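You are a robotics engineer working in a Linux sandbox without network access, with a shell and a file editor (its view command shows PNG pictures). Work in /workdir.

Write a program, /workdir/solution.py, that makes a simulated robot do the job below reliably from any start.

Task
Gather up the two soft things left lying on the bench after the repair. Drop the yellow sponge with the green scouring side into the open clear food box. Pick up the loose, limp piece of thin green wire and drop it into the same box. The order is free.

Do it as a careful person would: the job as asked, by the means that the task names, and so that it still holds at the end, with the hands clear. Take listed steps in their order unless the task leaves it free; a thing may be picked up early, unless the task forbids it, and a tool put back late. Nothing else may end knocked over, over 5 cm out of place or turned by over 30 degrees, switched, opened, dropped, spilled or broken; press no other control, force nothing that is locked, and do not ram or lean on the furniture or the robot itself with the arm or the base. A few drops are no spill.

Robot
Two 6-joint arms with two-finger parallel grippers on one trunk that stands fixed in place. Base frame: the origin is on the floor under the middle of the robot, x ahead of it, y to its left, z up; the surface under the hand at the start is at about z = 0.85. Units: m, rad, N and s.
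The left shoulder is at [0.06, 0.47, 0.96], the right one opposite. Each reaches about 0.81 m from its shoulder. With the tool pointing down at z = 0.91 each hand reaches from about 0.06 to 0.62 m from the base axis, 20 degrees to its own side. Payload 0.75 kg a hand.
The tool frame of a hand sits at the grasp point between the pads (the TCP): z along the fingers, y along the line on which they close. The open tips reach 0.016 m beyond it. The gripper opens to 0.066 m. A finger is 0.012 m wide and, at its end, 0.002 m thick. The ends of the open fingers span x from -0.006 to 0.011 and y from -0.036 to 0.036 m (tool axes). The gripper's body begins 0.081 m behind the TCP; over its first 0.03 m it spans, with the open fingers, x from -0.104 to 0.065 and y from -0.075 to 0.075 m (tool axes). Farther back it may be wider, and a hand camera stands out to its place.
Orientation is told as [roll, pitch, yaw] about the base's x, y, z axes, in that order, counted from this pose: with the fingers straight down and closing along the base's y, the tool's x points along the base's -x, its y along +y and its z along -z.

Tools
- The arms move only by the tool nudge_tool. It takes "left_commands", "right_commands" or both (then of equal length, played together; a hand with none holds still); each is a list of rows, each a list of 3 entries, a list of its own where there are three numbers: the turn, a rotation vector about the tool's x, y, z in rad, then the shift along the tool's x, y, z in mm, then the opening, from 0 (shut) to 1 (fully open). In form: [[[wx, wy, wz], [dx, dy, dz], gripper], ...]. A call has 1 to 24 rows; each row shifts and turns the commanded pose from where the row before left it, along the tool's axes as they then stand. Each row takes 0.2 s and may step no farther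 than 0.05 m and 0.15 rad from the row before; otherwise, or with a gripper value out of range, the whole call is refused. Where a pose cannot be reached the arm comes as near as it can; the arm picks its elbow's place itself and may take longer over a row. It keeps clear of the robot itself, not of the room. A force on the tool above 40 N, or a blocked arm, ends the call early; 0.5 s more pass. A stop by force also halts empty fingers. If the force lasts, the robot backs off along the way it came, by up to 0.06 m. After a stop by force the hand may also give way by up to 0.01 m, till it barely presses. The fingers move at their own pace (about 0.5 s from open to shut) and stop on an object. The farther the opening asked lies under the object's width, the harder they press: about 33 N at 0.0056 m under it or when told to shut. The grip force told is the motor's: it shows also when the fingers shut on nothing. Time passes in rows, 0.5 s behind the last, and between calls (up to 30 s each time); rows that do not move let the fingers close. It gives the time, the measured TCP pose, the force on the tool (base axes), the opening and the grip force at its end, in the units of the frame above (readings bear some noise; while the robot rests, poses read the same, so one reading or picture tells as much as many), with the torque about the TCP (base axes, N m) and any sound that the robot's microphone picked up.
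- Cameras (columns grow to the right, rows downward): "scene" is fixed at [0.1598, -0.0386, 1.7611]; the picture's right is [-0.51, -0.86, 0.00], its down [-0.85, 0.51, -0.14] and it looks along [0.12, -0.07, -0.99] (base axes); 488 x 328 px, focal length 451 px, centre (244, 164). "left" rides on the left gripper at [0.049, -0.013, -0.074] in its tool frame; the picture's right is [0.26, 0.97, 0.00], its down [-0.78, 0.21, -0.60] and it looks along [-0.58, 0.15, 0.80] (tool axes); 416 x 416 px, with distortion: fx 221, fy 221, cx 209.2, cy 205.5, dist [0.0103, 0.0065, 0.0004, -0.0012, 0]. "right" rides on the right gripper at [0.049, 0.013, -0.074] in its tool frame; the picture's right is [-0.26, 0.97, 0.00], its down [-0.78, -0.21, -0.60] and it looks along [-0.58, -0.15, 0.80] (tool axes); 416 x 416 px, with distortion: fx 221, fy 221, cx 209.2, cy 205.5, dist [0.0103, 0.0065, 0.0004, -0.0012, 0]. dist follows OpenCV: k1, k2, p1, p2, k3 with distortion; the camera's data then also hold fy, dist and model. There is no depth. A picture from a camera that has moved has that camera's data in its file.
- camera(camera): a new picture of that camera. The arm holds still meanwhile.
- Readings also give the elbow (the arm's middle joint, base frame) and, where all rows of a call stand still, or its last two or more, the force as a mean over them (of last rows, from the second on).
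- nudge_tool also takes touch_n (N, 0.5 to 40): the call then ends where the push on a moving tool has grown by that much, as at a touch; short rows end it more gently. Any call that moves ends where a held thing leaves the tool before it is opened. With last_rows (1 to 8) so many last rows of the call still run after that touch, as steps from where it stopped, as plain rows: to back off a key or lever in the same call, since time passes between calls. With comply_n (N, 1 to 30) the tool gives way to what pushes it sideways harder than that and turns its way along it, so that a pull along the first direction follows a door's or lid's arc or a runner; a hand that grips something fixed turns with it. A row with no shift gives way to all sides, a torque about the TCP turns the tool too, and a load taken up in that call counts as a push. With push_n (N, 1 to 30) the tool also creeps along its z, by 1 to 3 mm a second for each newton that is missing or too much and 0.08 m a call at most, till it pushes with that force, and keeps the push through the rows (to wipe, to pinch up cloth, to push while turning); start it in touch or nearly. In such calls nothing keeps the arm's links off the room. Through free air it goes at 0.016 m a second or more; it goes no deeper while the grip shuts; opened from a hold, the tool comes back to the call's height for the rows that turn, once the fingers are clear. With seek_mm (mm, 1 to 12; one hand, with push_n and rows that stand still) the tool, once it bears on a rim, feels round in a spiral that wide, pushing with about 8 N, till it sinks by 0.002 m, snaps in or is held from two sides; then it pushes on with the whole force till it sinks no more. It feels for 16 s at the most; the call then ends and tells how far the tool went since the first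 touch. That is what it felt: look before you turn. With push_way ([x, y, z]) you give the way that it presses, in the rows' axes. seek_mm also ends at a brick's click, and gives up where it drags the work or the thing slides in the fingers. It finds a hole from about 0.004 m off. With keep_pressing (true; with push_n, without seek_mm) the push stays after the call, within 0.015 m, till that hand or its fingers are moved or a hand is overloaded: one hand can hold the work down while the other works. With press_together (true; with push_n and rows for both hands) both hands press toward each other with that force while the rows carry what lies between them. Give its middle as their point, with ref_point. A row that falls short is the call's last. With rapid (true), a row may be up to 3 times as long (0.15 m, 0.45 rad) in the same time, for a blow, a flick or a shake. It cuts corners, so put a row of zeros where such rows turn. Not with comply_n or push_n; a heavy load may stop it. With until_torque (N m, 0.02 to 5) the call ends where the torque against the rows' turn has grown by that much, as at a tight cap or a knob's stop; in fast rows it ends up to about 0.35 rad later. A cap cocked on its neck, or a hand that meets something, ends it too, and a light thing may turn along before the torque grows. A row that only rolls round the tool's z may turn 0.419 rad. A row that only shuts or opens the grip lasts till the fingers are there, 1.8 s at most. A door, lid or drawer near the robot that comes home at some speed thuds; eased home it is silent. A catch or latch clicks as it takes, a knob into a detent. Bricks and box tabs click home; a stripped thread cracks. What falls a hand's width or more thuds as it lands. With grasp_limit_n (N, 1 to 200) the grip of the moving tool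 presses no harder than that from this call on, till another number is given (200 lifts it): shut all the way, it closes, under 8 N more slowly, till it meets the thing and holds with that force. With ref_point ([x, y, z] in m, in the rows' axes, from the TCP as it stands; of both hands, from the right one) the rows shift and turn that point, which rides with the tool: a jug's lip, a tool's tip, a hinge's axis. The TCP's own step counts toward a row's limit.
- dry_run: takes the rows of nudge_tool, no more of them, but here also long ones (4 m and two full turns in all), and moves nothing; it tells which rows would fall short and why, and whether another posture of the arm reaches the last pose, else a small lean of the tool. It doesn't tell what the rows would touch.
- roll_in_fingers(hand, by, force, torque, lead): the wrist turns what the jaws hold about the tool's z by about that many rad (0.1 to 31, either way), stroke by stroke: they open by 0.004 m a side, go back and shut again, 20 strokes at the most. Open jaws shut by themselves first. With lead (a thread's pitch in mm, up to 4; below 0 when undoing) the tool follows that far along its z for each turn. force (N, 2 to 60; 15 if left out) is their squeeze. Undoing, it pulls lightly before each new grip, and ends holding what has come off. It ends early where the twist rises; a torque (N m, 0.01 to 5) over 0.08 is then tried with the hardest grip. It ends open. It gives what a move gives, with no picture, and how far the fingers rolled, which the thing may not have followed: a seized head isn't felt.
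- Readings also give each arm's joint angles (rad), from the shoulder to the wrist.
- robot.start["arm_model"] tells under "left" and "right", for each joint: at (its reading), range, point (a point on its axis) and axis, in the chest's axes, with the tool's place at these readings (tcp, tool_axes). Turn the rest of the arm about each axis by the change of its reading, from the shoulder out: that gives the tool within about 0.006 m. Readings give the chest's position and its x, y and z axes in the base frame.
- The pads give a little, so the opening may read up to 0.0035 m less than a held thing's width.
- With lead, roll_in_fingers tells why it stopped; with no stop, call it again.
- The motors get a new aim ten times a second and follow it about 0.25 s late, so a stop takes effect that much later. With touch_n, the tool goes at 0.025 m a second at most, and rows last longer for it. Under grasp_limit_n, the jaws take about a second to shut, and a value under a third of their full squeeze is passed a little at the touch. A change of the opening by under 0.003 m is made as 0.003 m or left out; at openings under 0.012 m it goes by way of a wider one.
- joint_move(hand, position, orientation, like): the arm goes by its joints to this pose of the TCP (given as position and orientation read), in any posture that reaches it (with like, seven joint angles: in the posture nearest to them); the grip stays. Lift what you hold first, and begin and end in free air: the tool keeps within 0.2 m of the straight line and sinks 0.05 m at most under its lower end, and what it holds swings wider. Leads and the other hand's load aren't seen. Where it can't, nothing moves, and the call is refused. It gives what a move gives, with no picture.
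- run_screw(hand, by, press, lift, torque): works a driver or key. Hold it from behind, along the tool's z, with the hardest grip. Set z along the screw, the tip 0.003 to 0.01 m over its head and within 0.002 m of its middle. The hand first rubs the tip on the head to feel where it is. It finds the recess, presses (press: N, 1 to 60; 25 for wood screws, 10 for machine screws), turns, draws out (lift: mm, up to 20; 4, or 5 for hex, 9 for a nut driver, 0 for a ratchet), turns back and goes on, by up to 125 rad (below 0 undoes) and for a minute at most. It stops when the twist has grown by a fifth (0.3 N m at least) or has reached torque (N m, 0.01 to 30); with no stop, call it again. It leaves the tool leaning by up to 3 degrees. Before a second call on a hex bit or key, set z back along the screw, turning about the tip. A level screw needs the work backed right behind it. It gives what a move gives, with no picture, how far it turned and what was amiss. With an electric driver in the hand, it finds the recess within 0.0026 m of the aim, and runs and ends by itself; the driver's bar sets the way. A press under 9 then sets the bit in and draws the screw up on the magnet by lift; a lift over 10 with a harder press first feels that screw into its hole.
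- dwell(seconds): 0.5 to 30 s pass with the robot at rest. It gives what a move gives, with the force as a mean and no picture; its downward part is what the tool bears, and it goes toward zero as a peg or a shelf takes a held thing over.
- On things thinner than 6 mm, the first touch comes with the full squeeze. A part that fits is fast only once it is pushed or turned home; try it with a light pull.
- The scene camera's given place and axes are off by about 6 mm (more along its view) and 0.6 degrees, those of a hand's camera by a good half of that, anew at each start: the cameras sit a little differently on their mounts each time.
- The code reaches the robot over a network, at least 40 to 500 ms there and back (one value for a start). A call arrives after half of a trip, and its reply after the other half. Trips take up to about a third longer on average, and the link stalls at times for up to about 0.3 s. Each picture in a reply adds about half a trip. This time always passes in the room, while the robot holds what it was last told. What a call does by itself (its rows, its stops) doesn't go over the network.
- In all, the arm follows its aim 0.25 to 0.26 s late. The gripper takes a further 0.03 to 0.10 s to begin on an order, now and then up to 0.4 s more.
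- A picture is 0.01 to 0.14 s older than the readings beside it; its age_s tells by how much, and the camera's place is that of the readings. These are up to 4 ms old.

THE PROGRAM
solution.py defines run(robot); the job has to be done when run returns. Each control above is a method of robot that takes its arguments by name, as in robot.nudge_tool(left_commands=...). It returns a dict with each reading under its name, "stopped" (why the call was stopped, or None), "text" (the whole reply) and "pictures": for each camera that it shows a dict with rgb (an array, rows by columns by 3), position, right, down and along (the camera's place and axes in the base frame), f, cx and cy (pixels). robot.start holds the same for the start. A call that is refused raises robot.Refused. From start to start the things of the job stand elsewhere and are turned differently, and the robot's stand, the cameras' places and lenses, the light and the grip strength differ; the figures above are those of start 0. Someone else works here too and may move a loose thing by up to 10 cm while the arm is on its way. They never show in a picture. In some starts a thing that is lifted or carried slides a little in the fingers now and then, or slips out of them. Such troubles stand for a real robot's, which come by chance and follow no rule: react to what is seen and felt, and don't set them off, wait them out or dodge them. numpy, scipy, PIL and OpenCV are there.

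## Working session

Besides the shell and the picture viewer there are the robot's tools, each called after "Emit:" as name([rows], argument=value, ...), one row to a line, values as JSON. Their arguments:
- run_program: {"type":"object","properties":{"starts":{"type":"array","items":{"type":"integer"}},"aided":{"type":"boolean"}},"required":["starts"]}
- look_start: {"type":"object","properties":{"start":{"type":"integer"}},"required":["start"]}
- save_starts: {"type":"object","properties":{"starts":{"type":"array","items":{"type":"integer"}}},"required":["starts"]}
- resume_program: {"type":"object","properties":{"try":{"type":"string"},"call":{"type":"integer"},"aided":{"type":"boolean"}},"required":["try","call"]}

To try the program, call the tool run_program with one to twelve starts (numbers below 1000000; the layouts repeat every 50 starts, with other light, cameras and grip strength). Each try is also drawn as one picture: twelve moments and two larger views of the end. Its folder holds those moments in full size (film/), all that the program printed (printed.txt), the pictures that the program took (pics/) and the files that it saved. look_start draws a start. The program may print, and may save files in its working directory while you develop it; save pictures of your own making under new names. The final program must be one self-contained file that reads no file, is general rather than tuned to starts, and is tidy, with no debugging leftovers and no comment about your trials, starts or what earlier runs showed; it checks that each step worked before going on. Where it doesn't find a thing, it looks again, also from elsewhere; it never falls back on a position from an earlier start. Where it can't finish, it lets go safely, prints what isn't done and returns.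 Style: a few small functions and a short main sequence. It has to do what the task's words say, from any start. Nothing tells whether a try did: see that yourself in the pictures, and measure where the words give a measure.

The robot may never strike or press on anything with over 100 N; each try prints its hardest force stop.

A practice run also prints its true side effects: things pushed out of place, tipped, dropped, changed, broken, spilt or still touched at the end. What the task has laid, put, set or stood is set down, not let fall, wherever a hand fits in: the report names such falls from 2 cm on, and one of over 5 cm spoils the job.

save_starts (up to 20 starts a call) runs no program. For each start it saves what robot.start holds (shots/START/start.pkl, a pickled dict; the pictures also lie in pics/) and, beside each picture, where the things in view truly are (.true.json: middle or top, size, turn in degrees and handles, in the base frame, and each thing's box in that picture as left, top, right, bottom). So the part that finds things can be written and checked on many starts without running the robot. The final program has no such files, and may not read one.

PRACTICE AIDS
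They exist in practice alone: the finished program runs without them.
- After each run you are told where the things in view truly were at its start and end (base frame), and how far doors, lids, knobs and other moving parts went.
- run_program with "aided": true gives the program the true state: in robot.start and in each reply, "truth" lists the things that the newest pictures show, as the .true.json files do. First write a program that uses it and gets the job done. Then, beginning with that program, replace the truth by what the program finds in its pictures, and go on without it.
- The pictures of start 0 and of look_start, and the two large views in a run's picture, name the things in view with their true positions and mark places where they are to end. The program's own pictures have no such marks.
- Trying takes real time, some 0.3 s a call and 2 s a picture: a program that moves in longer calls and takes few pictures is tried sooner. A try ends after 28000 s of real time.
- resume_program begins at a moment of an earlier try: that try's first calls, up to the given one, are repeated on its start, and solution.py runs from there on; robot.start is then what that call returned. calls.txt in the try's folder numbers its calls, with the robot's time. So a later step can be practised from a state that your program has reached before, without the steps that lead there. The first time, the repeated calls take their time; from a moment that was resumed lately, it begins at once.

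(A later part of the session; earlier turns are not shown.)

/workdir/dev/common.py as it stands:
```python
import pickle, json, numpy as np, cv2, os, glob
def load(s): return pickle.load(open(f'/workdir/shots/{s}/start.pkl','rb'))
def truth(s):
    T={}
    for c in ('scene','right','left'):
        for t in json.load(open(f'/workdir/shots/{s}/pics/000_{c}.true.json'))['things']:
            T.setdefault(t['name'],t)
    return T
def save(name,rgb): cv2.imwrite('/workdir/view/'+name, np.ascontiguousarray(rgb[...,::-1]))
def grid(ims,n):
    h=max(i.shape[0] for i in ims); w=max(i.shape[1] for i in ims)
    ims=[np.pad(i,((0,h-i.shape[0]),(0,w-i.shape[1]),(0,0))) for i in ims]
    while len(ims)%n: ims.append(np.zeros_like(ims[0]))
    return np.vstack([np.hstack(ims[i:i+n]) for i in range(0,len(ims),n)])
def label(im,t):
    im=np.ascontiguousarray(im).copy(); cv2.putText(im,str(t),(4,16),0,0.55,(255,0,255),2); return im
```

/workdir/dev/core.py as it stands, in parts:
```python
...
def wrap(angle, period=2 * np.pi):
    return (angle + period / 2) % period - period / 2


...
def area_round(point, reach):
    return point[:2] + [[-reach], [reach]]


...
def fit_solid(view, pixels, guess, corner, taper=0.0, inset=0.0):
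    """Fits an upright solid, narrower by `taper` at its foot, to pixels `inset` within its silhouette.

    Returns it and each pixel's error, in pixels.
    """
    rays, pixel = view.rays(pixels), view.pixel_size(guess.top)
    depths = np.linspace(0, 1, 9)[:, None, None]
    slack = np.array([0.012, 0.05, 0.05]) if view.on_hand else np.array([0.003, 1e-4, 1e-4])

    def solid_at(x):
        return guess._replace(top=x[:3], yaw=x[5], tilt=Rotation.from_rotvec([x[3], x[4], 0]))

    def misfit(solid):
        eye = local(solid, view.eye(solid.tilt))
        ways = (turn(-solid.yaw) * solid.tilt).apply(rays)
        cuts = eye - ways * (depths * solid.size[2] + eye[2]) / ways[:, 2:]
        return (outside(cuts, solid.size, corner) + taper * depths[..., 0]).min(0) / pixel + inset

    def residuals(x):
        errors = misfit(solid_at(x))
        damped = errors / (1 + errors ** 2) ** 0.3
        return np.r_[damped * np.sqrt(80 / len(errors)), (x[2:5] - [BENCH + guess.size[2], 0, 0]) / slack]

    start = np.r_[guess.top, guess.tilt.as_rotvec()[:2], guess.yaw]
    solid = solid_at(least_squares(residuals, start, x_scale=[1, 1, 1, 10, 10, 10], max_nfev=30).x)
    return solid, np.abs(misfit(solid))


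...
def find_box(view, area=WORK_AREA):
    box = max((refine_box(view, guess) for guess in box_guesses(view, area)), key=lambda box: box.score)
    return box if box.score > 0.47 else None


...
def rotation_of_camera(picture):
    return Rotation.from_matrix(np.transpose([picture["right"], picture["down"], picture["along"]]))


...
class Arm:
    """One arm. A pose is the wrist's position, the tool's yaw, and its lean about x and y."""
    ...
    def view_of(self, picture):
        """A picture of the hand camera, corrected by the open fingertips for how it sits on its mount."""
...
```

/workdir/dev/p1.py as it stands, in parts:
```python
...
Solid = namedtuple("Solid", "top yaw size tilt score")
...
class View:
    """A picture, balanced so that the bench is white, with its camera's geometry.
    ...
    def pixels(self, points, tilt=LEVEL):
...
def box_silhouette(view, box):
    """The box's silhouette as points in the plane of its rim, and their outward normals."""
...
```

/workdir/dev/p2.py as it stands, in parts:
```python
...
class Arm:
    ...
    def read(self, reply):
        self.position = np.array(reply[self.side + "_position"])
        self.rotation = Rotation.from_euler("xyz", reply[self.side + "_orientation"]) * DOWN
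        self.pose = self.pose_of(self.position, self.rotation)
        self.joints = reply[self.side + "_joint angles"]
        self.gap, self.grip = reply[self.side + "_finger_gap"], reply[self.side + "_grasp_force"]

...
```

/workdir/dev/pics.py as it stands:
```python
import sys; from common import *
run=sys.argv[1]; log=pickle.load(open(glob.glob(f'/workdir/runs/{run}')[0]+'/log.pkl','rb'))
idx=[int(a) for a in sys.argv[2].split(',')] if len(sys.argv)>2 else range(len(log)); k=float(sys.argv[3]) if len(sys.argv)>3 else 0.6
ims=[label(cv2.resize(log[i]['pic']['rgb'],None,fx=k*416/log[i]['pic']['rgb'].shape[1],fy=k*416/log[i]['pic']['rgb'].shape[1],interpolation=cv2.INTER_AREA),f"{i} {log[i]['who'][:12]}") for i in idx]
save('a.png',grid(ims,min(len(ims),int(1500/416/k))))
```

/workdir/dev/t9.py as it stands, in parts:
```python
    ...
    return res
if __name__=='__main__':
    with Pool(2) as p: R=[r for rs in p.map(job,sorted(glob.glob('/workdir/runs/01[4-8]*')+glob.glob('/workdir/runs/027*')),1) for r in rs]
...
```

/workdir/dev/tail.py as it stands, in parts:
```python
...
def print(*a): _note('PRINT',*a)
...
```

```bash
cd /workdir/dev; sed -n '60,150p' ../runs/041_start176/notes.txt | cut -c1-200; cat rel.py
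```

```text
     wire_is_in True
34 t46.0 r park<clear_away [ 238.6 -553.1 1099.3] [ 0  1 17] Fz -10.1 gap 0.066 0.0  
35 t46.8 r park<clear_away [ 238.7 -558.1 1099.7] [ 0  0 17] Fz 4.7 gap 0.066 0.1  
36 PIC 9 scene look_from_above
     find_box top[417  24 906] yaw53.1 tilt[0. 0.] h60 s0.87
     find_wire n91 mid[420   8 850] span110
     find_sponge top[ 377 -289  879] yaw82.3 tilt[-0.  0.] h32 s0.95
37 t52.8 r look_at<inspect [ 386.   -18.1 1004.5] [  0 -11  53] Fz -9.6 gap 0.066 0.2  
38 PIC 10 right look_at<inspect
     find_box top[417  14 900] yaw56.9 tilt[-1.5  2.4] h60 s0.69
39 t56.4 r look_at<pick_sponge [ 375.6 -314.   998.7] [ 1  1 82] Fz 1.4 gap 0.066 0.0  
40 PIC 11 right look_at<pick_sponge
     find_sponge top[ 374 -297  880] yaw84.1 tilt[ 2.7 -0.5] h32 s0.95
41 t58.4 r straddle<pick_sponge [ 376.7 -298.8  947.3] [ 7  3 84] Fz 0.0 gap 0.066 0.0  
42 PIC 12 right straddle<pick_sponge
     find_sponge top[ 376 -298  880] yaw84.3 tilt[ 2.1 -1.2] h32 s0.96
43 t59.5 r straddle<pick_sponge [ 382.2 -293.3  937.9] [ 7  2 84] Fz 3.3 gap 0.066 0.0  
44 t60.3 r straddle<pick_sponge [ 383.3 -295.   922.4] [ 7  2 84] Fz 7.0 gap 0.066 0.1  
45 PIC 13 right straddle<pick_sponge
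     find_sponge top[ 375 -298  880] yaw84.7 tilt[ 1.8 -0.8] h32 s0.94
46 t61.6 r close_in<straddle [ 380.9 -296.8  903.6] [ 7  2 84] Fz 6.2 gap 0.066 0.1  
47 t62.4 r close_in<straddle [ 380.3 -297.3  898.4] [ 7  2 84] Fz 6.6 gap 0.066 0.2  
48 t63.2 r close_in<straddle [ 375.5 -295.2  898.4] [ 9  2 84] Fz 4.1 gap 0.066 0.0  
      TRUE sponge (0.372, -0.293, 0.866) 0.882
49 t64.0 r close_in<straddle [ 373.1 -295.9  892. ] [ 9  2 84] Fz 6.6 gap 0.066 0.1  
      TRUE sponge (0.37, -0.293, 0.866) 0.882
50 t64.8 r close_in<straddle [ 373.7 -296.1  888.5] [ 9  2 84] Fz 7.1 gap 0.066 0.0  
51 PIC 14 right edge_caught<pick_sponge
     find_sponge top[ 371 -296  881] yaw83.5 tilt[ 2.  -1.1] h32 s0.93
52 t65.9 r close_in<pick_sponge [ 372.7 -296.4  880.1] [10  2 84] Fz 6.8 gap 0.066 0.0  
53 t66.7 r close_in<pick_sponge [ 371.6 -296.8  876.9] [10  2 84] Fz 7.7 gap 0.066 0.1  
      TRUE sponge (0.369, -0.293, 0.866) 0.882
54 t67.8 r set_opening<pick_sponge [ 370.2 -296.2  876.3] [10  2 85] Fz 5.3 gap 0.0433 6.3  
      TRUE sponge (0.367, -0.293, 0.866) 0.883
55 t69.6 r rise<pick_sponge [ 369.1 -296.7  977.7] [12  4 85] Fz -10.1 gap 0.0432 5.5  
      TRUE sponge (0.365, -0.292, 0.965) 0.983
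56 t74.0 r carry<deliver [413.9   7.7 978.1] [ -1 -17  57] Fz -7.3 gap 0.0432 5.7  
      TRUE sponge (0.415, 0.014, 0.969) 1.001
57 PIC 15 scene look_from_above<deliver
     refine_box top[417  23 910] yaw53.3 tilt[ 0. -0.] h60 s0.47
58 t75.2 r close_in<drop_in [417.9  13.5 967.3] [ -1 -19  57] Fz 7.6 gap 0.0432 5.4  
      TRUE sponge (0.419, 0.02, 0.959) 0.992
59 t76.2 r close_in<drop_in [415.7  11.9 952.6] [ -1 -18  57] Fz 6.5 gap 0.0432 5.9  
      TRUE sponge (0.417, 0.018, 0.944) 0.977
60 t77.4 r close_in<drop_in [415.3  11.7 932.3] [ -1 -19  57] Fz 6.9 gap 0.0432 5.4  
      TRUE sponge (0.417, 0.018, 0.924) 0.957
61 t78.2 r close_in<drop_in [415.4  12.  923.6] [ -1 -19  57] Fz 7.0 gap 0.0432 5.8  
      TRUE sponge (0.417, 0.018, 0.915) 0.948
62 t79.0 r close_in<drop_in [415.1  11.9 920.1] [ -1 -19  57] Fz 6.8 gap 0.0432 5.7  
      TRUE sponge (0.416, 0.018, 0.911) 0.944
63 t80.8 r set_opening<drop_in [414.9  12.3 919. ] [ -1 -19  57] Fz 7.5 gap 0.0644 0.1  
      TRUE sponge (0.419, 0.023, 0.874) 0.89
      TRUE food box (0.418, 0.023, 0.882) 53.0 3
      TRUE green wire (0.413, 0.004, 0.857) 0.859
64 t82.2 r rise<empty_hand [414.   11.1 968.2] [  0 -17  55] Fz -10.4 gap 0.0644 0.0  
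      TRUE sponge (0.416, 0.022, 0.923) 0.941
      TRUE food box (0.415, 0.022, 0.931) 52.0 4
      TRUE green wire (0.409, 0.003, 0.906) 0.909
65 PIC 16 right colour_at_tips<load_clings
      TRUE green wire (0.409, 0.003, 0.906) 0.91
     colour_at_tips [False  True]
66 t83.8 r load_clings<empty_hand [475.3  12.4 993.9] [-18 -28  63] Fz -4.0 gap 0.0644 0.1  
      TRUE sponge (0.493, 0.022, 0.951) 0.979
      TRUE food box (0.49, 0.022, 0.959) 54.0 16
      TRUE green wire (0.491, 0.003, 0.933) 0.947
67 PIC 17 right colour_at_tips<load_clings
      TRUE sponge (0.494, 0.021, 0.952) 0.979
      TRUE green wire (0.492, 0.002, 0.934) 0.948
     colour_at_tips [False  True]
68 t85.3 r load_clings<empty_hand [417.1  13.2 973.6] [  0 -18  55] Fz 2.6 gap 0.0644 0.1  
      TRUE sponge (0.42, 0.024, 0.928) 0.946
      TRUE food box (0.419, 0.024, 0.937) 52.0 4
      TRUE green wire (0.412, 0.005, 0.912) 0.914
69 t88.2 r return_to_pick<empty_hand [ 372.3 -295.1  983. ] [ 1  1 84] Fz 0.2 gap 0.0644 0.2  
      TRUE sponge (0.368, -0.297, 0.935) 0.965
      TRUE food box (0.368, -0.295, 0.943) 80.0 19
      TRUE green wire (0.371, -0.321, 0.925) 0.937
70 t91.2 r return_to_pick<empty_hand [ 378.3 -297.6  922.9] [ 6  0 84] Fz 0.5 gap 0.066 0.1 stopped in row 10 (right hand): the force on the tool passed its limit at 40 N (the readings are from after 
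      TRUE sponge (0.354, -0.294, 0.883) 0.909
      TRUE food box (0.356, -0.295, 0.892) 83.0 22
      TRUE green wire (0.353, -0.313, 0.865) 0.879
PRINT Starting over: stopped in row 10 (right hand): the force on the tool passed its limit at 40 N (the readings are from after the stop); the commanded pose is now the measured one
71 t92.6 r rise<empty_hand [ 376.6 -298.3  984.2] [ 7  1 84] Fz -10.6 gap 0.066 0.2  ['stops so far: 1, the hardest at 40 N']
      TRUE sponge (0.345, -0.292, 0.872) 0.889
      TRUE food box (0.346, -0.294, 0.88) 82.0 0
      TRUE green wire (0.353, -0.312, 0.855) 0.856
72 PIC 18 right colour_at_tips<load_clings
     colour_at_tips [False  True]
73 t94.2 r load_clings<empty_hand [ 444.  -297.9  989.1] [-12  -1  84] Fz -7.1 gap 0.066 0.0  ['stops so far: 1, the hardest at 40 N']
74 PIC 19 right colour_at_tips<load_clings
     colour_at_tips [False False]
import sys,glob,re
for f in sorted(sum([glob.glob(f'/workdir/runs/{r}_*/notes.txt') for r in sys.argv[1:]],[])):
    L=open(f).read().split('\n'); T={}; box=None; prev=None
    for i,l in enumerate(L):
        m=re.match(r'\s+TRUE (sponge|food box|green wire) \((.*)\)(.*)',l)
        if m: T[m[1]]=([float(x) for x in m[2].split(',')],m[3])
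        if 'find_box top' in l and 'inspect' in L[i-1]+L[i-2]+L[i-3]: box=l.split('top')[1].split('yaw')[0]
        if 'set_opening<drop_in' in l and 'gap 0.06' in l:
            after=[x.strip()[5:] for x in L[i+1:i+4] if 'TRUE' in x][:2]
            print(f.split('/')[3],box,re.findall(r'\[.*?\]',l)[:2],'sp',T['sponge'][0],'box',T['food box'],'->',after)
```

```bash
cd /workdir/dev; cat > zs.py <<'E'
import sys,glob,re,numpy as np
Z=[];S=[];B=[];D=[]
for f in sorted(sum([glob.glob(f'/workdir/runs/{r}_*/notes.txt') for r in sys.argv[1:]],[])):
    L=open(f).read().split('\n'); sp=None; zs=[]; pk=None
    for i,l in enumerate(L[:400]):
        m=re.match(r'\s+TRUE sponge \((.*)\)',l)
        if m: sp=[float(x) for x in m[1].split(',')]
        if 'find_box top' in l and 'inspect' in L[i-1]+L[i-2]:
            z=int(l.split('top[')[1].split(']')[0].split()[2]); Z.append(z); zs.append(z)
        m=re.match(r'\d+ t[\d.]+ \w (\S+) \[([^\]]*)\] \[([^\]]*)\]',l)
        if m:
            p=np.array(m[2].split(),float); o=np.radians(np.array(m[3].split(),float))
            if m[1].startswith('work_on_bench<pick_wire'): B.append(p[2]-850-16*np.cos(o[1])*np.cos(o[0])-8*abs(np.sin(o[1])))
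            if m[1].startswith('set_opening<pick_sponge'): pk=866-p[2]
            if m[1].startswith('set_opening<drop_in') and 'gap 0.06' in l and pk is not None: D.append(sp[2]*1000-p[2]-pk)
    if zs and (min(zs)<905 or max(zs)>916): print(f.split('/')[3],zs)
for n,a in (('boxz',Z),('touch',B),('drop-pick',D)): print(n,len(a),np.round(np.percentile(a,[0,2,10,50,90,98,100]),1))
E
python3 zs.py 032 033 034 039 040 041
```

```text
034_start62 [911, 911, 912, 903]
039_start54 [914, 903, 913, 912]
039_start59 [910, 910, 910, 898]
039_start76 [897, 900, 910, 909]
039_start80 [917, 917, 916, 916]
040_start130 [917, 917, 917, 916]
041_start176 [908, 901, 900]
boxz 266 [897.  903.  909.  911.  913.5 916.  917. ]
touch 104 [-1.8 -1.4 -0.5  1.   3.5  4.8  5.4]
drop-pick 62 [-15.   -6.3  -3.6  -0.3   3.5   5.5   5.7]
```

```bash
cd /workdir/dev; cat > bx.py <<'E'
import sys; from common import *; import core as c
ims=[]
for a in sys.argv[1:]:
    run,idx=a.split(':'); log=pickle.load(open(glob.glob(f'/workdir/runs/{run}')[0]+'/log.pkl','rb'))
    for i in map(int,idx.split(',')):
        e=log[i]; v=c.View(e['pic'],None if e['cam']=='scene' else np.array(e['read'][e['cam']+'_position']))
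        im=np.clip((v.rgb-0.55)*400,0,255).astype(np.uint8); k=1.7; im=cv2.resize(im,None,fx=k,fy=k)
        for n,o in e.get('out',[]):
            if n=='find_box' and o:
                b=c.Solid(*o); p,_=c.box_silhouette(v,b)
                for q in v.pixels(p,b.tilt)[::3]: cv2.circle(im,tuple(int(x) for x in (q+.5)*k),1,(255,0,0),-1)
        ims.append(label(im[:480,100:600].copy(),f"{run} {i}"))
save('a.png',grid(ims,3))
E
grep -n -B1 "find_box top\[.* \(89.\|90[0-4]\)\] " ../runs/041_start176/notes.txt ../runs/039_start76/notes.txt ../runs/039_start59/notes.txt ../runs/039_start54/notes.txt ../runs/034_start62/notes.txt | grep -v "^--" | cut -c1-150 | head -30
```

```text
../runs/041_start176/notes.txt-58-33 PIC 8 right look_at<inspect
../runs/041_start176/notes.txt:59:     find_box top[420  14 901] yaw56.8 tilt[-1.6  1.3] h60 s0.71
../runs/041_start176/notes.txt-68-38 PIC 10 right look_at<inspect
../runs/041_start176/notes.txt:69:     find_box top[417  14 900] yaw56.9 tilt[-1.5  2.4] h60 s0.69
../runs/039_start76/notes.txt-12-7 PIC 1 right look_at<inspect
../runs/039_start76/notes.txt:13:     find_box top[419  10 897] yaw56.0 tilt[-2.8  1.7] h60 s0.70
../runs/039_start76/notes.txt-58-34 PIC 8 right look_at<inspect
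../runs/039_start76/notes.txt:59:     find_box top[419  13 900] yaw56.4 tilt[-1.6  1.5] h60 s0.72
../runs/039_start59/notes.txt-250-147 PIC 35 left look_at<inspect
../runs/039_start59/notes.txt:251:     find_box top[370 128 898] yaw101.8 tilt[8.3 3.3] h60 s0.52
../runs/039_start54/notes.txt-108-63 PIC 15 left look_at<inspect
../runs/039_start54/notes.txt:109:     find_box top[470  70 903] yaw149.4 tilt[ 3.1 -3.1] h60 s0.71
../runs/034_start62/notes.txt-139-77 PIC 21 right look_at<inspect
../runs/034_start62/notes.txt:140:     find_box top[335 -20 903] yaw49.1 tilt[-3.  8.] h60 s0.63
```

```bash
cd /workdir/dev; python3 bx.py 041_start176:1,8,10 039_start76:1,10 039_start54:15
```

```text
(no output)
```

View /workdir/view/a.png

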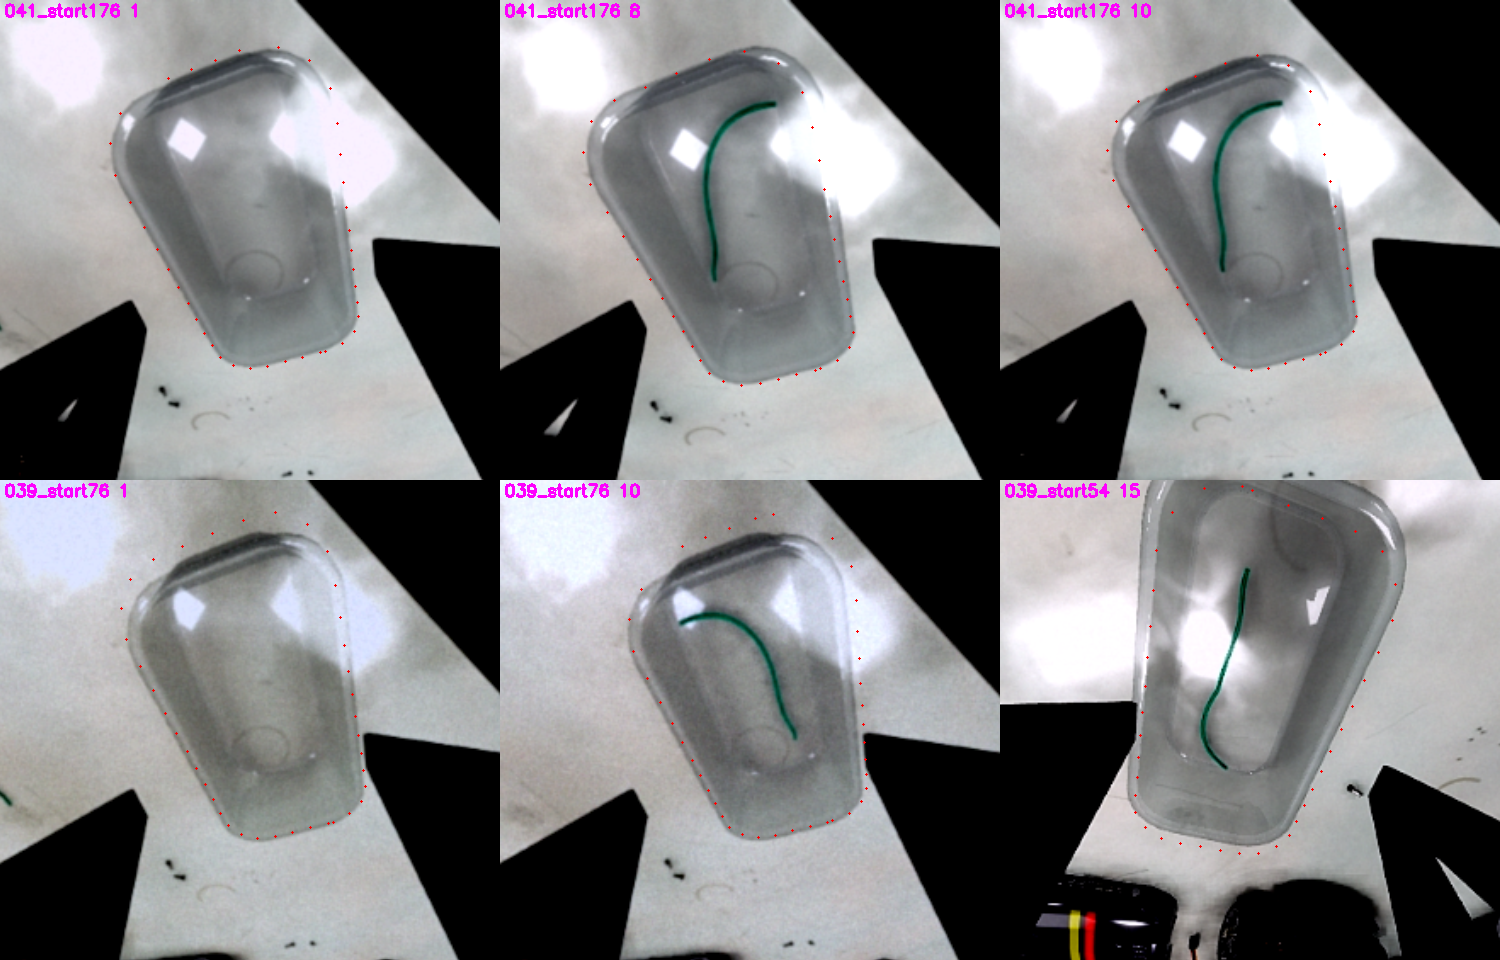

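```bash
cd /workdir/dev; nproc; cat > zp.py <<'E'
import sys; from common import *; import core as c, re
from multiprocessing import Pool
src=open('core.py').read()
def mod(sl):
    import types; m=types.ModuleType('m'); exec(src.replace("np.array([0.012, 0.05, 0.05]) if",f"np.array([{sl} if taper else 0.012, 0.05, 0.05]) if"),m.__dict__); return m
SL=(0.012,0.004,0.002); M=[mod(s) for s in SL]
def job(d):
    log=pickle.load(open(d+'/log.pkl','rb'))[:45]; arms={}; out=[]
    for i,e in enumerate(log):
        s=e['cam']
        if s=='scene': continue
        if s not in arms:
            a=c.Arm.__new__(c.Arm); a.side=s; a.outward=1 if s=='left' else -1; a.read(e['read'])
            a.camera_offset=a.rotation.inv().apply(e['pic']['position']-a.position); a.camera_rotation=a.rotation.inv()*c.rotation_of_camera(e['pic']); a.corner_pixels=[],[]; arms[s]=a
        a=arms[s]; a.read(e['read']); v=a.view_of(e['pic'])
        if 'inspect' in e['who']:
            tb=[t for t in e['truth'] or [] if t['name']=='food box']
            if not tb: continue
            t=np.array(tb[0]['centre']); r=[]
            for m in M:
                b=m.find_box(v,c.area_round(t,0.04))
                r.append([np.nan]*8 if b is None else [*(1000*(b.top-t-[0,0,.03])),np.degrees(c.wrap(b.yaw-np.radians(tb[0]['yaw']),np.pi)),*np.degrees(b.tilt.as_rotvec()[:2]),b.score,0])
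            out.append((d.split('/')[-1],i,np.array(r)))
    return out
if __name__=='__main__':
    ds=sorted(sum([glob.glob(f'/workdir/runs/{r}_*') for r in sys.argv[1:]],[]))
    with Pool() as p: R=sum(p.map(job,ds),[])
    pickle.dump(R,open('zp.pkl','wb'))
    A=np.array([r[2] for r in R])
    for k,s in enumerate(SL): print(s,'none',np.isnan(A[:,k,0]).sum(),'z',np.round(np.nanpercentile(A[:,k,2],[0,2,10,50,90,98,100]),1),'score',np.round(np.nanmean(A[:,k,6]),3))
    for n,i,r in R:
        if not (np.ptp(r[:,:2],axis=0).max()<3.0) and not np.isnan(r[:,0]).all(): print(n,i,' | '.join(' '.join(f'{x:.0f}' for x in q[:6])+f' s{q[6]:.2f}' for q in r))
E
time OMP_NUM_THREADS=1 python3 zp.py 034 039 040 041
```

```text
2
0.012 none 5 z [-13.3  -7.6  -2.1   1.3   4.1   6.8   7.3] score 0.848
0.004 none 4 z [-9.9 -4.3 -2.   1.3  4.   6.3  6.9] score 0.848
0.002 none 0 z [-4.1 -2.7 -1.4  1.1  3.2  5.7  6.2] score 0.844
034_start59 43 nan nan nan nan nan nan snan | 2 -6 -4 1 3 -1 s0.56 | 2 -8 -3 1 2 -1 s0.55
034_start59 44 nan nan nan nan nan nan snan | nan nan nan nan nan nan snan | 4 -7 -2 1 2 -2 s0.58
034_start62 21 -11 -4 -8 -2 -3 8 s0.63 | 2 4 2 -0 2 2 s0.85 | 2 4 1 -0 1 2 s0.85
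039_start54 23 8 -0 4 -0 -2 -5 s0.81 | 8 -0 4 -0 -2 -5 s0.81 | -0 6 2 -1 -0 -2 s0.84
039_start59 24 nan nan nan nan nan nan snan | nan nan nan nan nan nan snan | -2 -0 1 1 2 0 s0.59
039_start59 34 nan nan nan nan nan nan snan | nan nan nan nan nan nan snan | -1 -0 -0 1 2 -0 s0.68
039_start59 35 -11 -3 -12 2 4 3 s0.57 | -13 -5 -10 2 3 4 s0.56 | -1 -0 0 1 2 -0 s0.73
039_start76 1 3 -15 -13 3 -3 2 s0.70 | 3 -13 -10 3 -1 1 s0.63 | 4 1 0 1 4 -0 s0.79
039_start76 8 3 -12 -11 3 -2 1 s0.72 | 1 -3 -2 1 3 1 s0.89 | 1 -3 -1 1 3 1 s0.89
040_start116 18 nan nan nan nan nan nan snan | nan nan nan nan nan nan snan | -2 5 -2 -2 -1 -0 s0.48
040_start83 1 6 10 4 -1 2 -4 s0.68 | 5 -5 -5 1 -4 -3 s0.71 | 6 9 3 -1 2 -4 s0.64
041_start166 16 -5 3 -4 -1 -2 1 s0.61 | -5 3 -4 -1 -2 1 s0.62 | 1 -2 3 2 -3 -2 s0.78
041_start184 10 3 -10 -8 4 -1 -1 s0.76 | 3 -0 -2 1 3 -2 s0.88 | 4 1 -1 1 3 -2 s0.89
real	2m31.733s
user	4m52.627s
sys	0m1.086s
```

```bash
cd /workdir/dev; sed -n '8,16p;36,62p' ../runs/041_start184/notes.txt | cut -c1-150; echo; echo == 154; awk '/PIC.*left look_at<pick_wire/{f=1} f{print} /wire_is_in True/{exit}' ../runs/041_start154/notes.txt | cut -c1-150 | head -100
```

```text
5 PIC 0 scene look_from_above
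     find_box top[517 -10 910] yaw57.9 tilt[-0.  0.] h60 s1.00
     find_wire n50 mid[ 564 -154  850] span110
6 t14.9 r look_at<inspect [ 476.5  -56.7 1002.2] [ -5 -17  57] Fz -8.1 gap 0.066 0.0  
7 PIC 1 right look_at<inspect
     find_box top[519 -24 908] yaw59.1 tilt[ 2.5 -1.6] h60 s0.82
8 t18.2 r look_at<pick_wire [ 521.  -171.2  978.7] [-3 -4 45] Fz -6.0 gap 0.066 0.0  
9 PIC 2 right look_at<pick_wire
     find_wire n184 mid[ 558 -173  850] span111
      TRUE green wire (0.505, -0.02, 0.972) 0.987
22 PIC 6 scene look_from_above<deliver
     refine_box top[517 -11 911] yaw57.9 tilt[-0.  0.] h60 s0.64
23 t38.7 r close_in<drop_in [499.7 -19.6 964.8] [  1 -27  47] Fz 5.0 gap 0.0008 19.1  
      TRUE green wire (0.506, -0.012, 0.948) 0.965
24 t40.0 r close_in<drop_in [497.8 -20.9 949.8] [  1 -27  47] Fz -3.2 gap 0.0008 18.8  
      TRUE green wire (0.503, -0.013, 0.933) 0.95
25 t41.2 r close_in<drop_in [499.  -20.7 943.1] [  0 -27  47] Fz 5.4 gap 0.0008 19.3  
      TRUE green wire (0.505, -0.013, 0.927) 0.944
26 t42.3 r close_in<drop_in [498.7 -21.  934.1] [  0 -27  47] Fz 4.9 gap 0.0008 19.4  
      TRUE green wire (0.505, -0.013, 0.918) 0.935
27 t43.4 r close_in<drop_in [498.9 -20.6 931.3] [  0 -27  47] Fz 6.0 gap 0.0008 18.9  
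      TRUE green wire (0.505, -0.013, 0.915) 0.932
28 t44.4 r close_in<drop_in [499.4 -22.  928.3] [  0 -27  47] Fz 6.0 gap 0.0008 19.3  
      TRUE green wire (0.505, -0.014, 0.912) 0.929
29 t46.6 r set_opening<drop_in [499.2 -22.  927.4] [  0 -27  47] Fz 2.8 gap 0.0278 0.0  
      TRUE food box (0.524, -0.028, 0.88) -128.0 0
      TRUE green wire (0.518, -0.063, 0.858) 0.87
30 t48.2 r rise<empty_hand [500.5 -21.8 988.2] [  0 -26  47] Fz -6.6 gap 0.0278 0.0  
31 PIC 7 right colour_at_tips<load_clings
     colour_at_tips [False False]
32 t50.2 r look_at<inspect [476.6 -54.9 990.6] [ -4 -15  58] Fz -6.1 gap 0.0658 0.1  
33 PIC 8 right look_at<inspect
     find_box top[527 -28 908] yaw53.5 tilt[ 2.7 -1.6] h60 s0.91
     wire_is_in True
34 t55.1 r park<clear_away [ 242.2 -561.  1105.5] [ 1  1 17] Fz -7.5 gap 0.0658 0.0  
35 t56.2 r park<clear_away [ 241.8 -561.5 1096.8] [ 1  1 17] Fz 7.9 gap 0.0658 0.0  

== 154
33 PIC 8 left look_at<pick_wire
     find_wire n195 mid[328 -67 850] span111
34 t56.1 l pick_wire<fetch [334.8 -64.2 901.5] [  10   -7 -138] Fz -2.5 gap 0.0166 0.1  
35 PIC 9 left pick_wire<fetch
     follow_wire [340.4 -76.4 850. ]
36 t57.7 l close_in<pick_wire [339.2 -77.9 894.3] [  14   -9 -139] Fz 6.8 gap 0.0166 0.1  
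37 t58.8 l close_in<pick_wire [338.5 -73.1 881.7] [  13   -8 -138] Fz 5.9 gap 0.0166 0.1  
38 t59.7 l close_in<pick_wire [338.4 -73.2 879.1] [  13   -8 -138] Fz 5.7 gap 0.0166 0.1  
39 PIC 10 left pick_wire<fetch
     follow_wire [341.4 -76.9 850. ]
40 t62.5 l work_on_bench<pick_wire [339.  -74.5 871.4] [  13   -8 -138] Fz 11.2 gap 0.0173 2.2  
41 t64.6 l set_opening<work_on_bench [339.  -75.3 870. ] [  13   -8 -138] Fz 9.6 gap 0.005 2.3  
42 t65.5 l set_opening<pick_wire [339.3 -76.2 869.7] [  13   -8 -138] Fz 7.3 gap 0.0 12.8  
      TRUE green wire (0.338, -0.081, 0.859) 0.88
43 t68.0 l rise<pick_wire [339.5 -77.8 961.8] [  19   -4 -137] Fz -9.2 gap 0.0 12.8  
      TRUE green wire (0.334, -0.076, 0.851) 0.851
44 PIC 11 left colour_at_tips<pick_wire
     colour_at_tips [False False]
PRINT Starting over: the fingers missed the wire
45 t71.0 l return_to_pick<empty_hand [336.6 -76.3 885.9] [  12   -8 -138] Fz -1.9 gap 0.0 13.2  
46 t73.3 l set_opening<empty_hand [337.1 -76.1 885.7] [  12   -8 -138] Fz -1.5 gap 0.0281 0.0  
47 t75.7 l rise<empty_hand [340.1 -76.7 961.6] [  19   -3 -137] Fz -9.6 gap 0.0281 0.0  
48 PIC 12 left colour_at_tips<load_clings
     colour_at_tips [False  True]
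49 t77.6 l load_clings<empty_hand [398.6 -77.5 990.6] [  33   11 -137] Fz -2.8 gap 0.0281 0.1  
50 PIC 13 left colour_at_tips<load_clings
     colour_at_tips [False False]
51 t79.4 l load_clings<empty_hand [341.  -77.3 968.7] [  20   -3 -137] Fz -3.6 gap 0.0281 0.0  
52 t83.8 l park<clear_away [ 237.7  553.2 1101. ] [  0   0 -18] Fz -10.7 gap 0.0661 0.0  
53 t84.7 l park<clear_away [ 239.   558.5 1099.5] [  0   0 -17] Fz 3.8 gap 0.0661 0.0  
54 PIC 14 scene look_from_above
     find_box top[454  57 909] yaw150.6 tilt[0. 0.] h60 s0.99
     find_wire n80 mid[328 -78 850] span105
55 t90.3 l look_at<inspect [ 426.    82.1 1012.9] [ -3  -4 -29] Fz -10.0 gap 0.0661 0.1  
56 PIC 15 left look_at<inspect
     find_box top[459  64 912] yaw149.0 tilt[-0.4 -2.2] h60 s1.00
57 t95.0 l look_at<pick_wire [341.7 -34.4 976.3] [  12   -3 -138] Fz -8.3 gap 0.0661 0.1  
58 PIC 16 left look_at<pick_wire
     find_wire n196 mid[328 -69 850] span111
59 t97.2 l pick_wire<fetch [333.4 -68.6 900.9] [  10  -11 -134] Fz 1.0 gap 0.0427 0.1  
60 PIC 17 left pick_wire<fetch
     follow_wire [340.9 -78.6 850. ]
61 t99.1 l close_in<pick_wire [341.  -78.1 891.1] [  13  -12 -135] Fz 1.3 gap 0.0157 0.0  
62 t100.2 l close_in<pick_wire [340.  -75.8 882.9] [  12  -12 -135] Fz 3.9 gap 0.0157 0.0  
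63 t101.1 l close_in<pick_wire [339.4 -74.5 879.6] [  12  -12 -135] Fz 6.1 gap 0.0157 0.1  
64 PIC 18 left pick_wire<fetch
     follow_wire [341.9 -79.  850. ]
65 t102.3 l close_in<pick_wire [340.1 -74.5 878.8] [  12  -12 -135] Fz 3.4 gap 0.0157 0.0  
66 t104.8 l work_on_bench<pick_wire [341.9 -77.1 872.2] [  13  -11 -135] Fz 8.2 gap 0.0164 2.1  
67 t106.7 l set_opening<work_on_bench [342.7 -78.7 870.7] [  13  -12 -134] Fz 7.2 gap 0.0052 2.3  
      TRUE green wire (0.335, -0.077, 0.851) 0.851
68 t107.6 l set_opening<pick_wire [342.6 -78.9 870.2] [  13  -12 -134] Fz 9.0 gap 0.0004 18.8  
      TRUE green wire (0.341, -0.084, 0.858) 0.88
69 t110.1 l rise<pick_wire [343.9 -80.8 961. ] [  20   -6 -133] Fz -9.6 gap 0.0 11.6  
      TRUE green wire (0.352, -0.081, 0.933) 0.971
70 PIC 19 left colour_at_tips<pick_wire
      TRUE green wire (0.349, -0.08, 0.934) 0.972
     colour_at_tips [ True  True]
71 t114.5 l carry<deliver [466.2  77.5 978.5] [  1 -10 -20] Fz -9.6 gap 0.0 11.5  
      TRUE green wire (0.452, 0.07, 0.951) 0.992
72 PIC 20 scene look_from_above<deliver
      TRUE green wire (0.455, 0.078, 0.951) 0.992
     refine_box top[455  57 911] yaw150.0 tilt[ 0. -0.] h60 s0.29
73 t116.1 l close_in<drop_in [469.9  78.4 953.1] [  1 -10 -19] Fz 5.1 gap 0.0 11.4  
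      TRUE green wire (0.457, 0.073, 0.925) 0.966
74 t117.0 l close_in<drop_in [469.2  79.6 941.7] [  1 -10 -19] Fz 3.7 gap 0.0 10.9  
      TRUE green wire (0.456, 0.076, 0.914) 0.955
75 t117.9 l close_in<drop_in [469.4  79.4 934.4] [  1 -10 -19] Fz 3.7 gap 0.0 11.5  
      TRUE green wire (0.457, 0.077, 0.906) 0.947
76 t118.8 l close_in<drop_in [469.1  78.7 930.5] [  1 -10 -19] Fz 4.3 gap 0.0 11.5  
      TRUE green wire (0.457, 0.076, 0.902) 0.943
77 t119.7 l close_in<drop_in [468.7  79.3 927.8] [  1 -10 -19] Fz 4.0 gap 0.0 11.7  
      TRUE green wire (0.457, 0.076, 0.9) 0.94
78 t121.6 l set_opening<drop_in [469.4  79.3 928.1] [  1 -11 -19] Fz 0.5 gap 0.0281 0.0  
      TRUE green wire (0.428, 0.069, 0.873) 0.911
79 t123.1 l rise<empty_hand [469.9  80.4 979.7] [  1 -10 -19] Fz -8.0 gap 0.0281 0.0  
      TRUE green wire (0.428, 0.069, 0.873) 0.91
80 PIC 21 left colour_at_tips<load_clings
     colour_at_tips [False False]
81 t124.8 l look_at<inspect [428.8  79.8 996.2] [ -2  -2 -29] Fz -10.3 gap 0.0661 0.1  
82 PIC 22 left look_at<inspect
     find_box top[460  64 912] yaw149.1 tilt[ 0.  -2.6] h60 s1.00
     wire_is_in True
```

```bash
cd /workdir/dev; cat ../runs/038_*/res.txt | grep "^Q" | cut -c1-110; cat > thr.py <<'E'
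import sys,glob,re,numpy as np
for d in sorted(sum([glob.glob(f'/workdir/runs/{r}*') for r in sys.argv[1:]],[])):
    L=open(d+'/notes.txt').read().split('\n'); w=None; prev=None
    for i,l in enumerate(L):
        m=re.match(r'\s+TRUE green wire \(([^)]*)\) (\S+)',l)
        if m: w=np.array(eval(m.group(1)))*1000
        m=re.match(r'\d+ t([\d.]+) (\w) (\S+) \[([^\]]*)\] \[([^\]]*)\].*gap (\S+) (\S+)',l)
        if m:
            if m[3].startswith(('set_opening<set_down','set_opening<drop_in')) and float(m[6])<0.035:
                n=[re.match(r'\s+TRUE green wire \(([^)]*)\) (\S+)',x) for x in L[i+1:i+6]]; n=[x for x in n if x]
                if n:
                    a=np.array(eval(n[-1][1]))*1000; y=np.radians(float(m[5].split()[2])); dd=a-w
                    print(d.split('/')[-1],m[3][12:],'prev',prev,'z',w[2],'->',a[2],'along %.0f across %.0f'%(dd[0]*np.cos(y)+dd[1]*np.sin(y),-dd[0]*np.sin(y)+dd[1]*np.cos(y)))
            prev=(m[6],m[7])
E
python3 thr.py 039 040 041 | awk '{a=$(NF-2);b=$NF; if (a*a+b*b>15*15) print; else n++} END{print n" small"}'; sed -n '18,42p' ../runs/041_start154/notes.txt | cut -c1-140
```

```text
Q 25 [ 0 -2] 5.5/1>0.9/18.9>0.9/18.5>0.9/17.9 throw 2
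Q 63 [0 0] 6.4/1>0.6/13.6>0.6/13.1>0.6/12.7 throw 4
Q 125 [0 0] 4.9/1>0.3/21.6>0.3/21.3>0.0/19.9 throw 16
Q 164 [0 0] 4.6/0>0.0/23.9>0.0/24.3>0.0/23.0 throw 4
Q 221 [-1  0] 4.9/0>0.3/21.7>0.3/21.7>0.3/21.6 throw 1
Q 262 [0 0] 5.5/0>0.0/17.5>0.0/17.4>0.0/16.8 throw 20
Q 322 [-1 -1] 4.1/0>0.0/21.7>0.0/21.1>0.0/18.9 throw 17
Q 363 [ 0 -1] 4.6/1>0.0/22.1>0.0/19.9>0.0/19.6 throw 11
Q 25 [ 11 -14] 5.2/1>0.4/16.5>0.0/11.1>0.0/10.2 throw 22
Q 62 [ 14 -15] 4.4/0>0.0/17.4>0.0/17.1>0.0/17.6 throw 4
Q 122 [ 14 -12] 6.3/2>1.1/11.5>1.1/12.4>1.1/12.0 throw 1
Q 160 [ 11 -15] 5.9/0>0.7/13.4>0.7/13.0>0.7/13.7 throw 1
Q 217 [ 13 -13] 4.8/1>0.7/19.6>0.7/18.9>0.7/18.7 throw 4
Q 255 [18 -9] 4.8/0>0.0/16.1>0.0/16.1>0.0/16.1 throw 5
Q 313 [ 12 -14] 5.6/0>1.1/15.6>1.1/16.0>1.1/14.7 throw 1
Q 352 [ 12 -13] 5.2/0>0.4/16.9>0.4/16.4>0.4/16.2 throw 5
Q 29 [ 3 -7] 5.6/0>0.8/18.3>0.6/17.3>0.6/17.6 throw 4
Q 72 [ 2 -6] 5.9/0>0.4/14.7>0.4/14.8>0.4/14.7 throw 1
Q 132 [ 3 -5] 5.2/0>0.6/20.1>0.6/19.7>0.6/19.6 throw 1
Q 172 [-1 -4] 4.6/0>0.0/21.2>0.0/20.4>0.0/19.9 throw 1
Q 235 [ 2 -4] 6.0/1>0.6/14.2>0.6/13.4>0.6/14.4 throw 12
Q 273 [ 3 -3] 5.8/1>1.0/17.3>0.9/16.9>0.9/17.0 throw 0
Q 333 [ 4 -5] 5.4/1>0.8/18.3>0.7/18.9>0.7/18.3 throw 0
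Q 373 [ 1 -3] 6.2/1>0.6/13.6>0.6/13.6>0.6/12.8 throw 2
039_start54 set_down prev ('0.0', '13.8') z 865.0 -> 851.0 along 7 across -24
039_start59 drop_in prev ('0.0', '11.7') z 912.0 -> 870.0 along 14 across 28
039_start79 set_down prev ('0.0004', '21.8') z 863.0 -> 851.0 along -4 across -17
039_start82 drop_in prev ('0.0', '12.2') z 889.0 -> 856.0 along 17 across -25
040_start116 drop_in prev ('0.0009', '25.5') z 904.0 -> 855.0 along 24 across -27
040_start119 drop_in prev ('0.0', '16.4') z 905.0 -> 856.0 along -15 across -3
041_start116 drop_in prev ('0.0003', '23.9') z 906.0 -> 855.0 along 15 across 2
041_start154 set_down prev ('0.0', '11.6') z 862.0 -> 851.0 along -15 across 2
041_start154 drop_in prev ('0.0', '11.7') z 900.0 -> 873.0 along -25 across -16
041_start166 drop_in prev ('0.0005', '18.7') z 909.0 -> 855.0 along 18 across 3
041_start176 drop_in prev ('0.0', '14.5') z 912.0 -> 856.0 along -10 across -23
041_start184 drop_in prev ('0.0008', '19.3') z 912.0 -> 858.0 along -27 across -43
38 small
10 t16.6 r close_in<pick_wire [514.2 -53.4 891. ] [  0 -16  44] Fz 5.3 gap 0.0158 0.1  
11 t17.5 r close_in<pick_wire [512.6 -55.7 881.7] [  0 -16  44] Fz 5.4 gap 0.0158 0.1  
12 PIC 3 right pick_wire<fetch
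     follow_wire [512.9 -54.5 850. ]
13 t18.7 r close_in<pick_wire [511.  -57.2 875.5] [  0 -15  44] Fz 0.2 gap 0.0158 0.1  
14 t21.2 r work_on_bench<pick_wire [512.7 -55.7 869.7] [  0 -15  44] Fz 7.8 gap 0.0157 0.1  
15 t23.3 r set_opening<work_on_bench [515.7 -57.3 869.5] [  0 -15  43] Fz 7.8 gap 0.0056 0.3  
      TRUE green wire (0.515, -0.069, 0.851) 0.851
16 t24.2 r set_opening<pick_wire [516.  -58.  869.7] [  0 -15  43] Fz 6.7 gap 0.0005 18.0  
      TRUE green wire (0.516, -0.071, 0.851) 0.851
17 t26.5 r rise<pick_wire [514.8 -55.7 970.3] [  0 -21  43] Fz -7.8 gap 0.0005 17.9  
      TRUE green wire (0.514, -0.062, 0.943) 0.956
18 PIC 4 right colour_at_tips<pick_wire
      TRUE green wire (0.514, -0.062, 0.944) 0.957
     colour_at_tips [ True  True]
     free_spot [350. -35. 850.]
19 t30.0 r carry<set_down [337.1 -45.2 986. ] [  2 -13 106] Fz 1.0 gap 0.0 11.9  
      TRUE green wire (0.334, -0.056, 0.956) 0.968
20 t32.1 r close_in<set_down [333.4 -48.2 931.7] [  1 -14 107] Fz 5.3 gap 0.0 11.6  
      TRUE green wire (0.331, -0.058, 0.901) 0.914
21 t33.6 r close_in<set_down [336.1 -45.8 900.4] [  0 -15 107] Fz 4.8 gap 0.0 11.3  
      TRUE green wire (0.333, -0.058, 0.873) 0.883
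22 t34.5 r close_in<set_down [336.1 -46.4 889.2] [ -1 -15 107] Fz 5.4 gap 0.0 11.5  
      TRUE green wire (0.333, -0.059, 0.864) 0.872
23 t35.4 r close_in<set_down [335.9 -46.7 886.8] [ -1 -15 107] Fz 5.6 gap 0.0 11.6  
```

```bash
cd /workdir/dev; python3 pics.py 041_start154 1,4,5,8,10,11,19,21 0.85; sed -n '42,54p' ../runs/041_start154/notes.txt | cut -c1-140
```

```text
23 t35.4 r close_in<set_down [335.9 -46.7 886.8] [ -1 -15 107] Fz 5.6 gap 0.0 11.6  
      TRUE green wire (0.332, -0.059, 0.862) 0.869
24 t37.3 r set_opening<set_down [335.7 -46.7 886. ] [  0 -14 107] Fz 1.8 gap 0.0281 0.2  
      TRUE green wire (0.334, -0.074, 0.851) 0.851
25 t39.2 r rise<empty_hand [336.3 -46.6 980.2] [  2 -13 107] Fz -7.4 gap 0.0281 0.2  
26 PIC 5 right colour_at_tips<load_clings
     colour_at_tips [False False]
27 t43.0 r park<clear_away [ 238.  -556.4 1107.2] [ 1  0 17] Fz -8.5 gap 0.0661 0.2  
28 t44.0 r park<clear_away [ 240.  -558.9 1100.3] [ 0  0 17] Fz 7.1 gap 0.0661 0.0  
29 PIC 6 scene look_from_above
     find_box top[454  57 909] yaw150.5 tilt[0. 0.] h60 s1.00
     find_wire n86 mid[329 -75 850] span106
30 t49.5 l look_at<inspect [ 424.4   82.4 1012.4] [ -3  -4 -30] Fz -9.8 gap 0.0661 0.0  
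```

View /workdir/view/a.png

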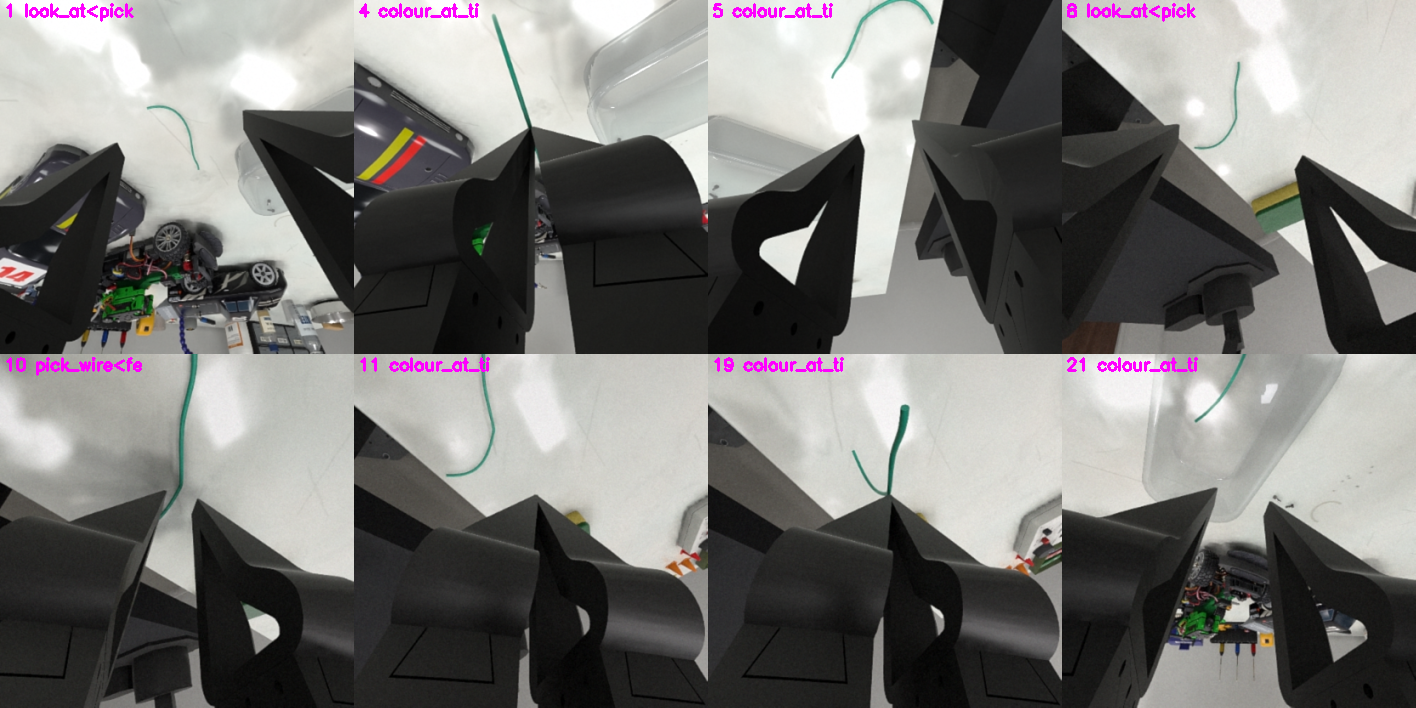

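```bash
cd /workdir/dev; grep -n "PIC" ../runs/041_start176/notes.txt | sed -n '21,28p'; grep -n "PIC" ../runs/041_start159/notes.txt | tail -5;  python3 - <<'E'
from common import *
ims=[]
for run,idx in (('041_start176',(20,21,22,23)),('041_start159',(-4,-3,-2,-1))):
    log=pickle.load(open(f'/workdir/runs/{run}/log.pkl','rb'))
    for i in idx:
        im=log[i]['pic']['rgb']; k=370/im.shape[1]; im=cv2.resize(im,None,fx=k,fy=k,interpolation=cv2.INTER_AREA); ims.append(label(np.pad(im,((0,370-im.shape[0]),(0,0),(0,0))),f"{run[-3:]} {i}"))
save('a.png',grid(ims,4))
E
```

```text
154:78 PIC 20 scene look_from_above
157:80 PIC 21 right look_at<search
160:82 PIC 22 right look_at<search
163:84 PIC 23 right look_at<search
168:88 PIC 24 left look_at<search
171:90 PIC 25 left look_at<search
174:92 PIC 26 left look_at<search
179:95 PIC 27 scene look_from_above
211:122 PIC 28 left look_at<inspect
216:125 PIC 29 scene look_from_above
219:127 PIC 30 right look_at<search
222:129 PIC 31 right look_at<search
225:131 PIC 32 right look_at<search
```

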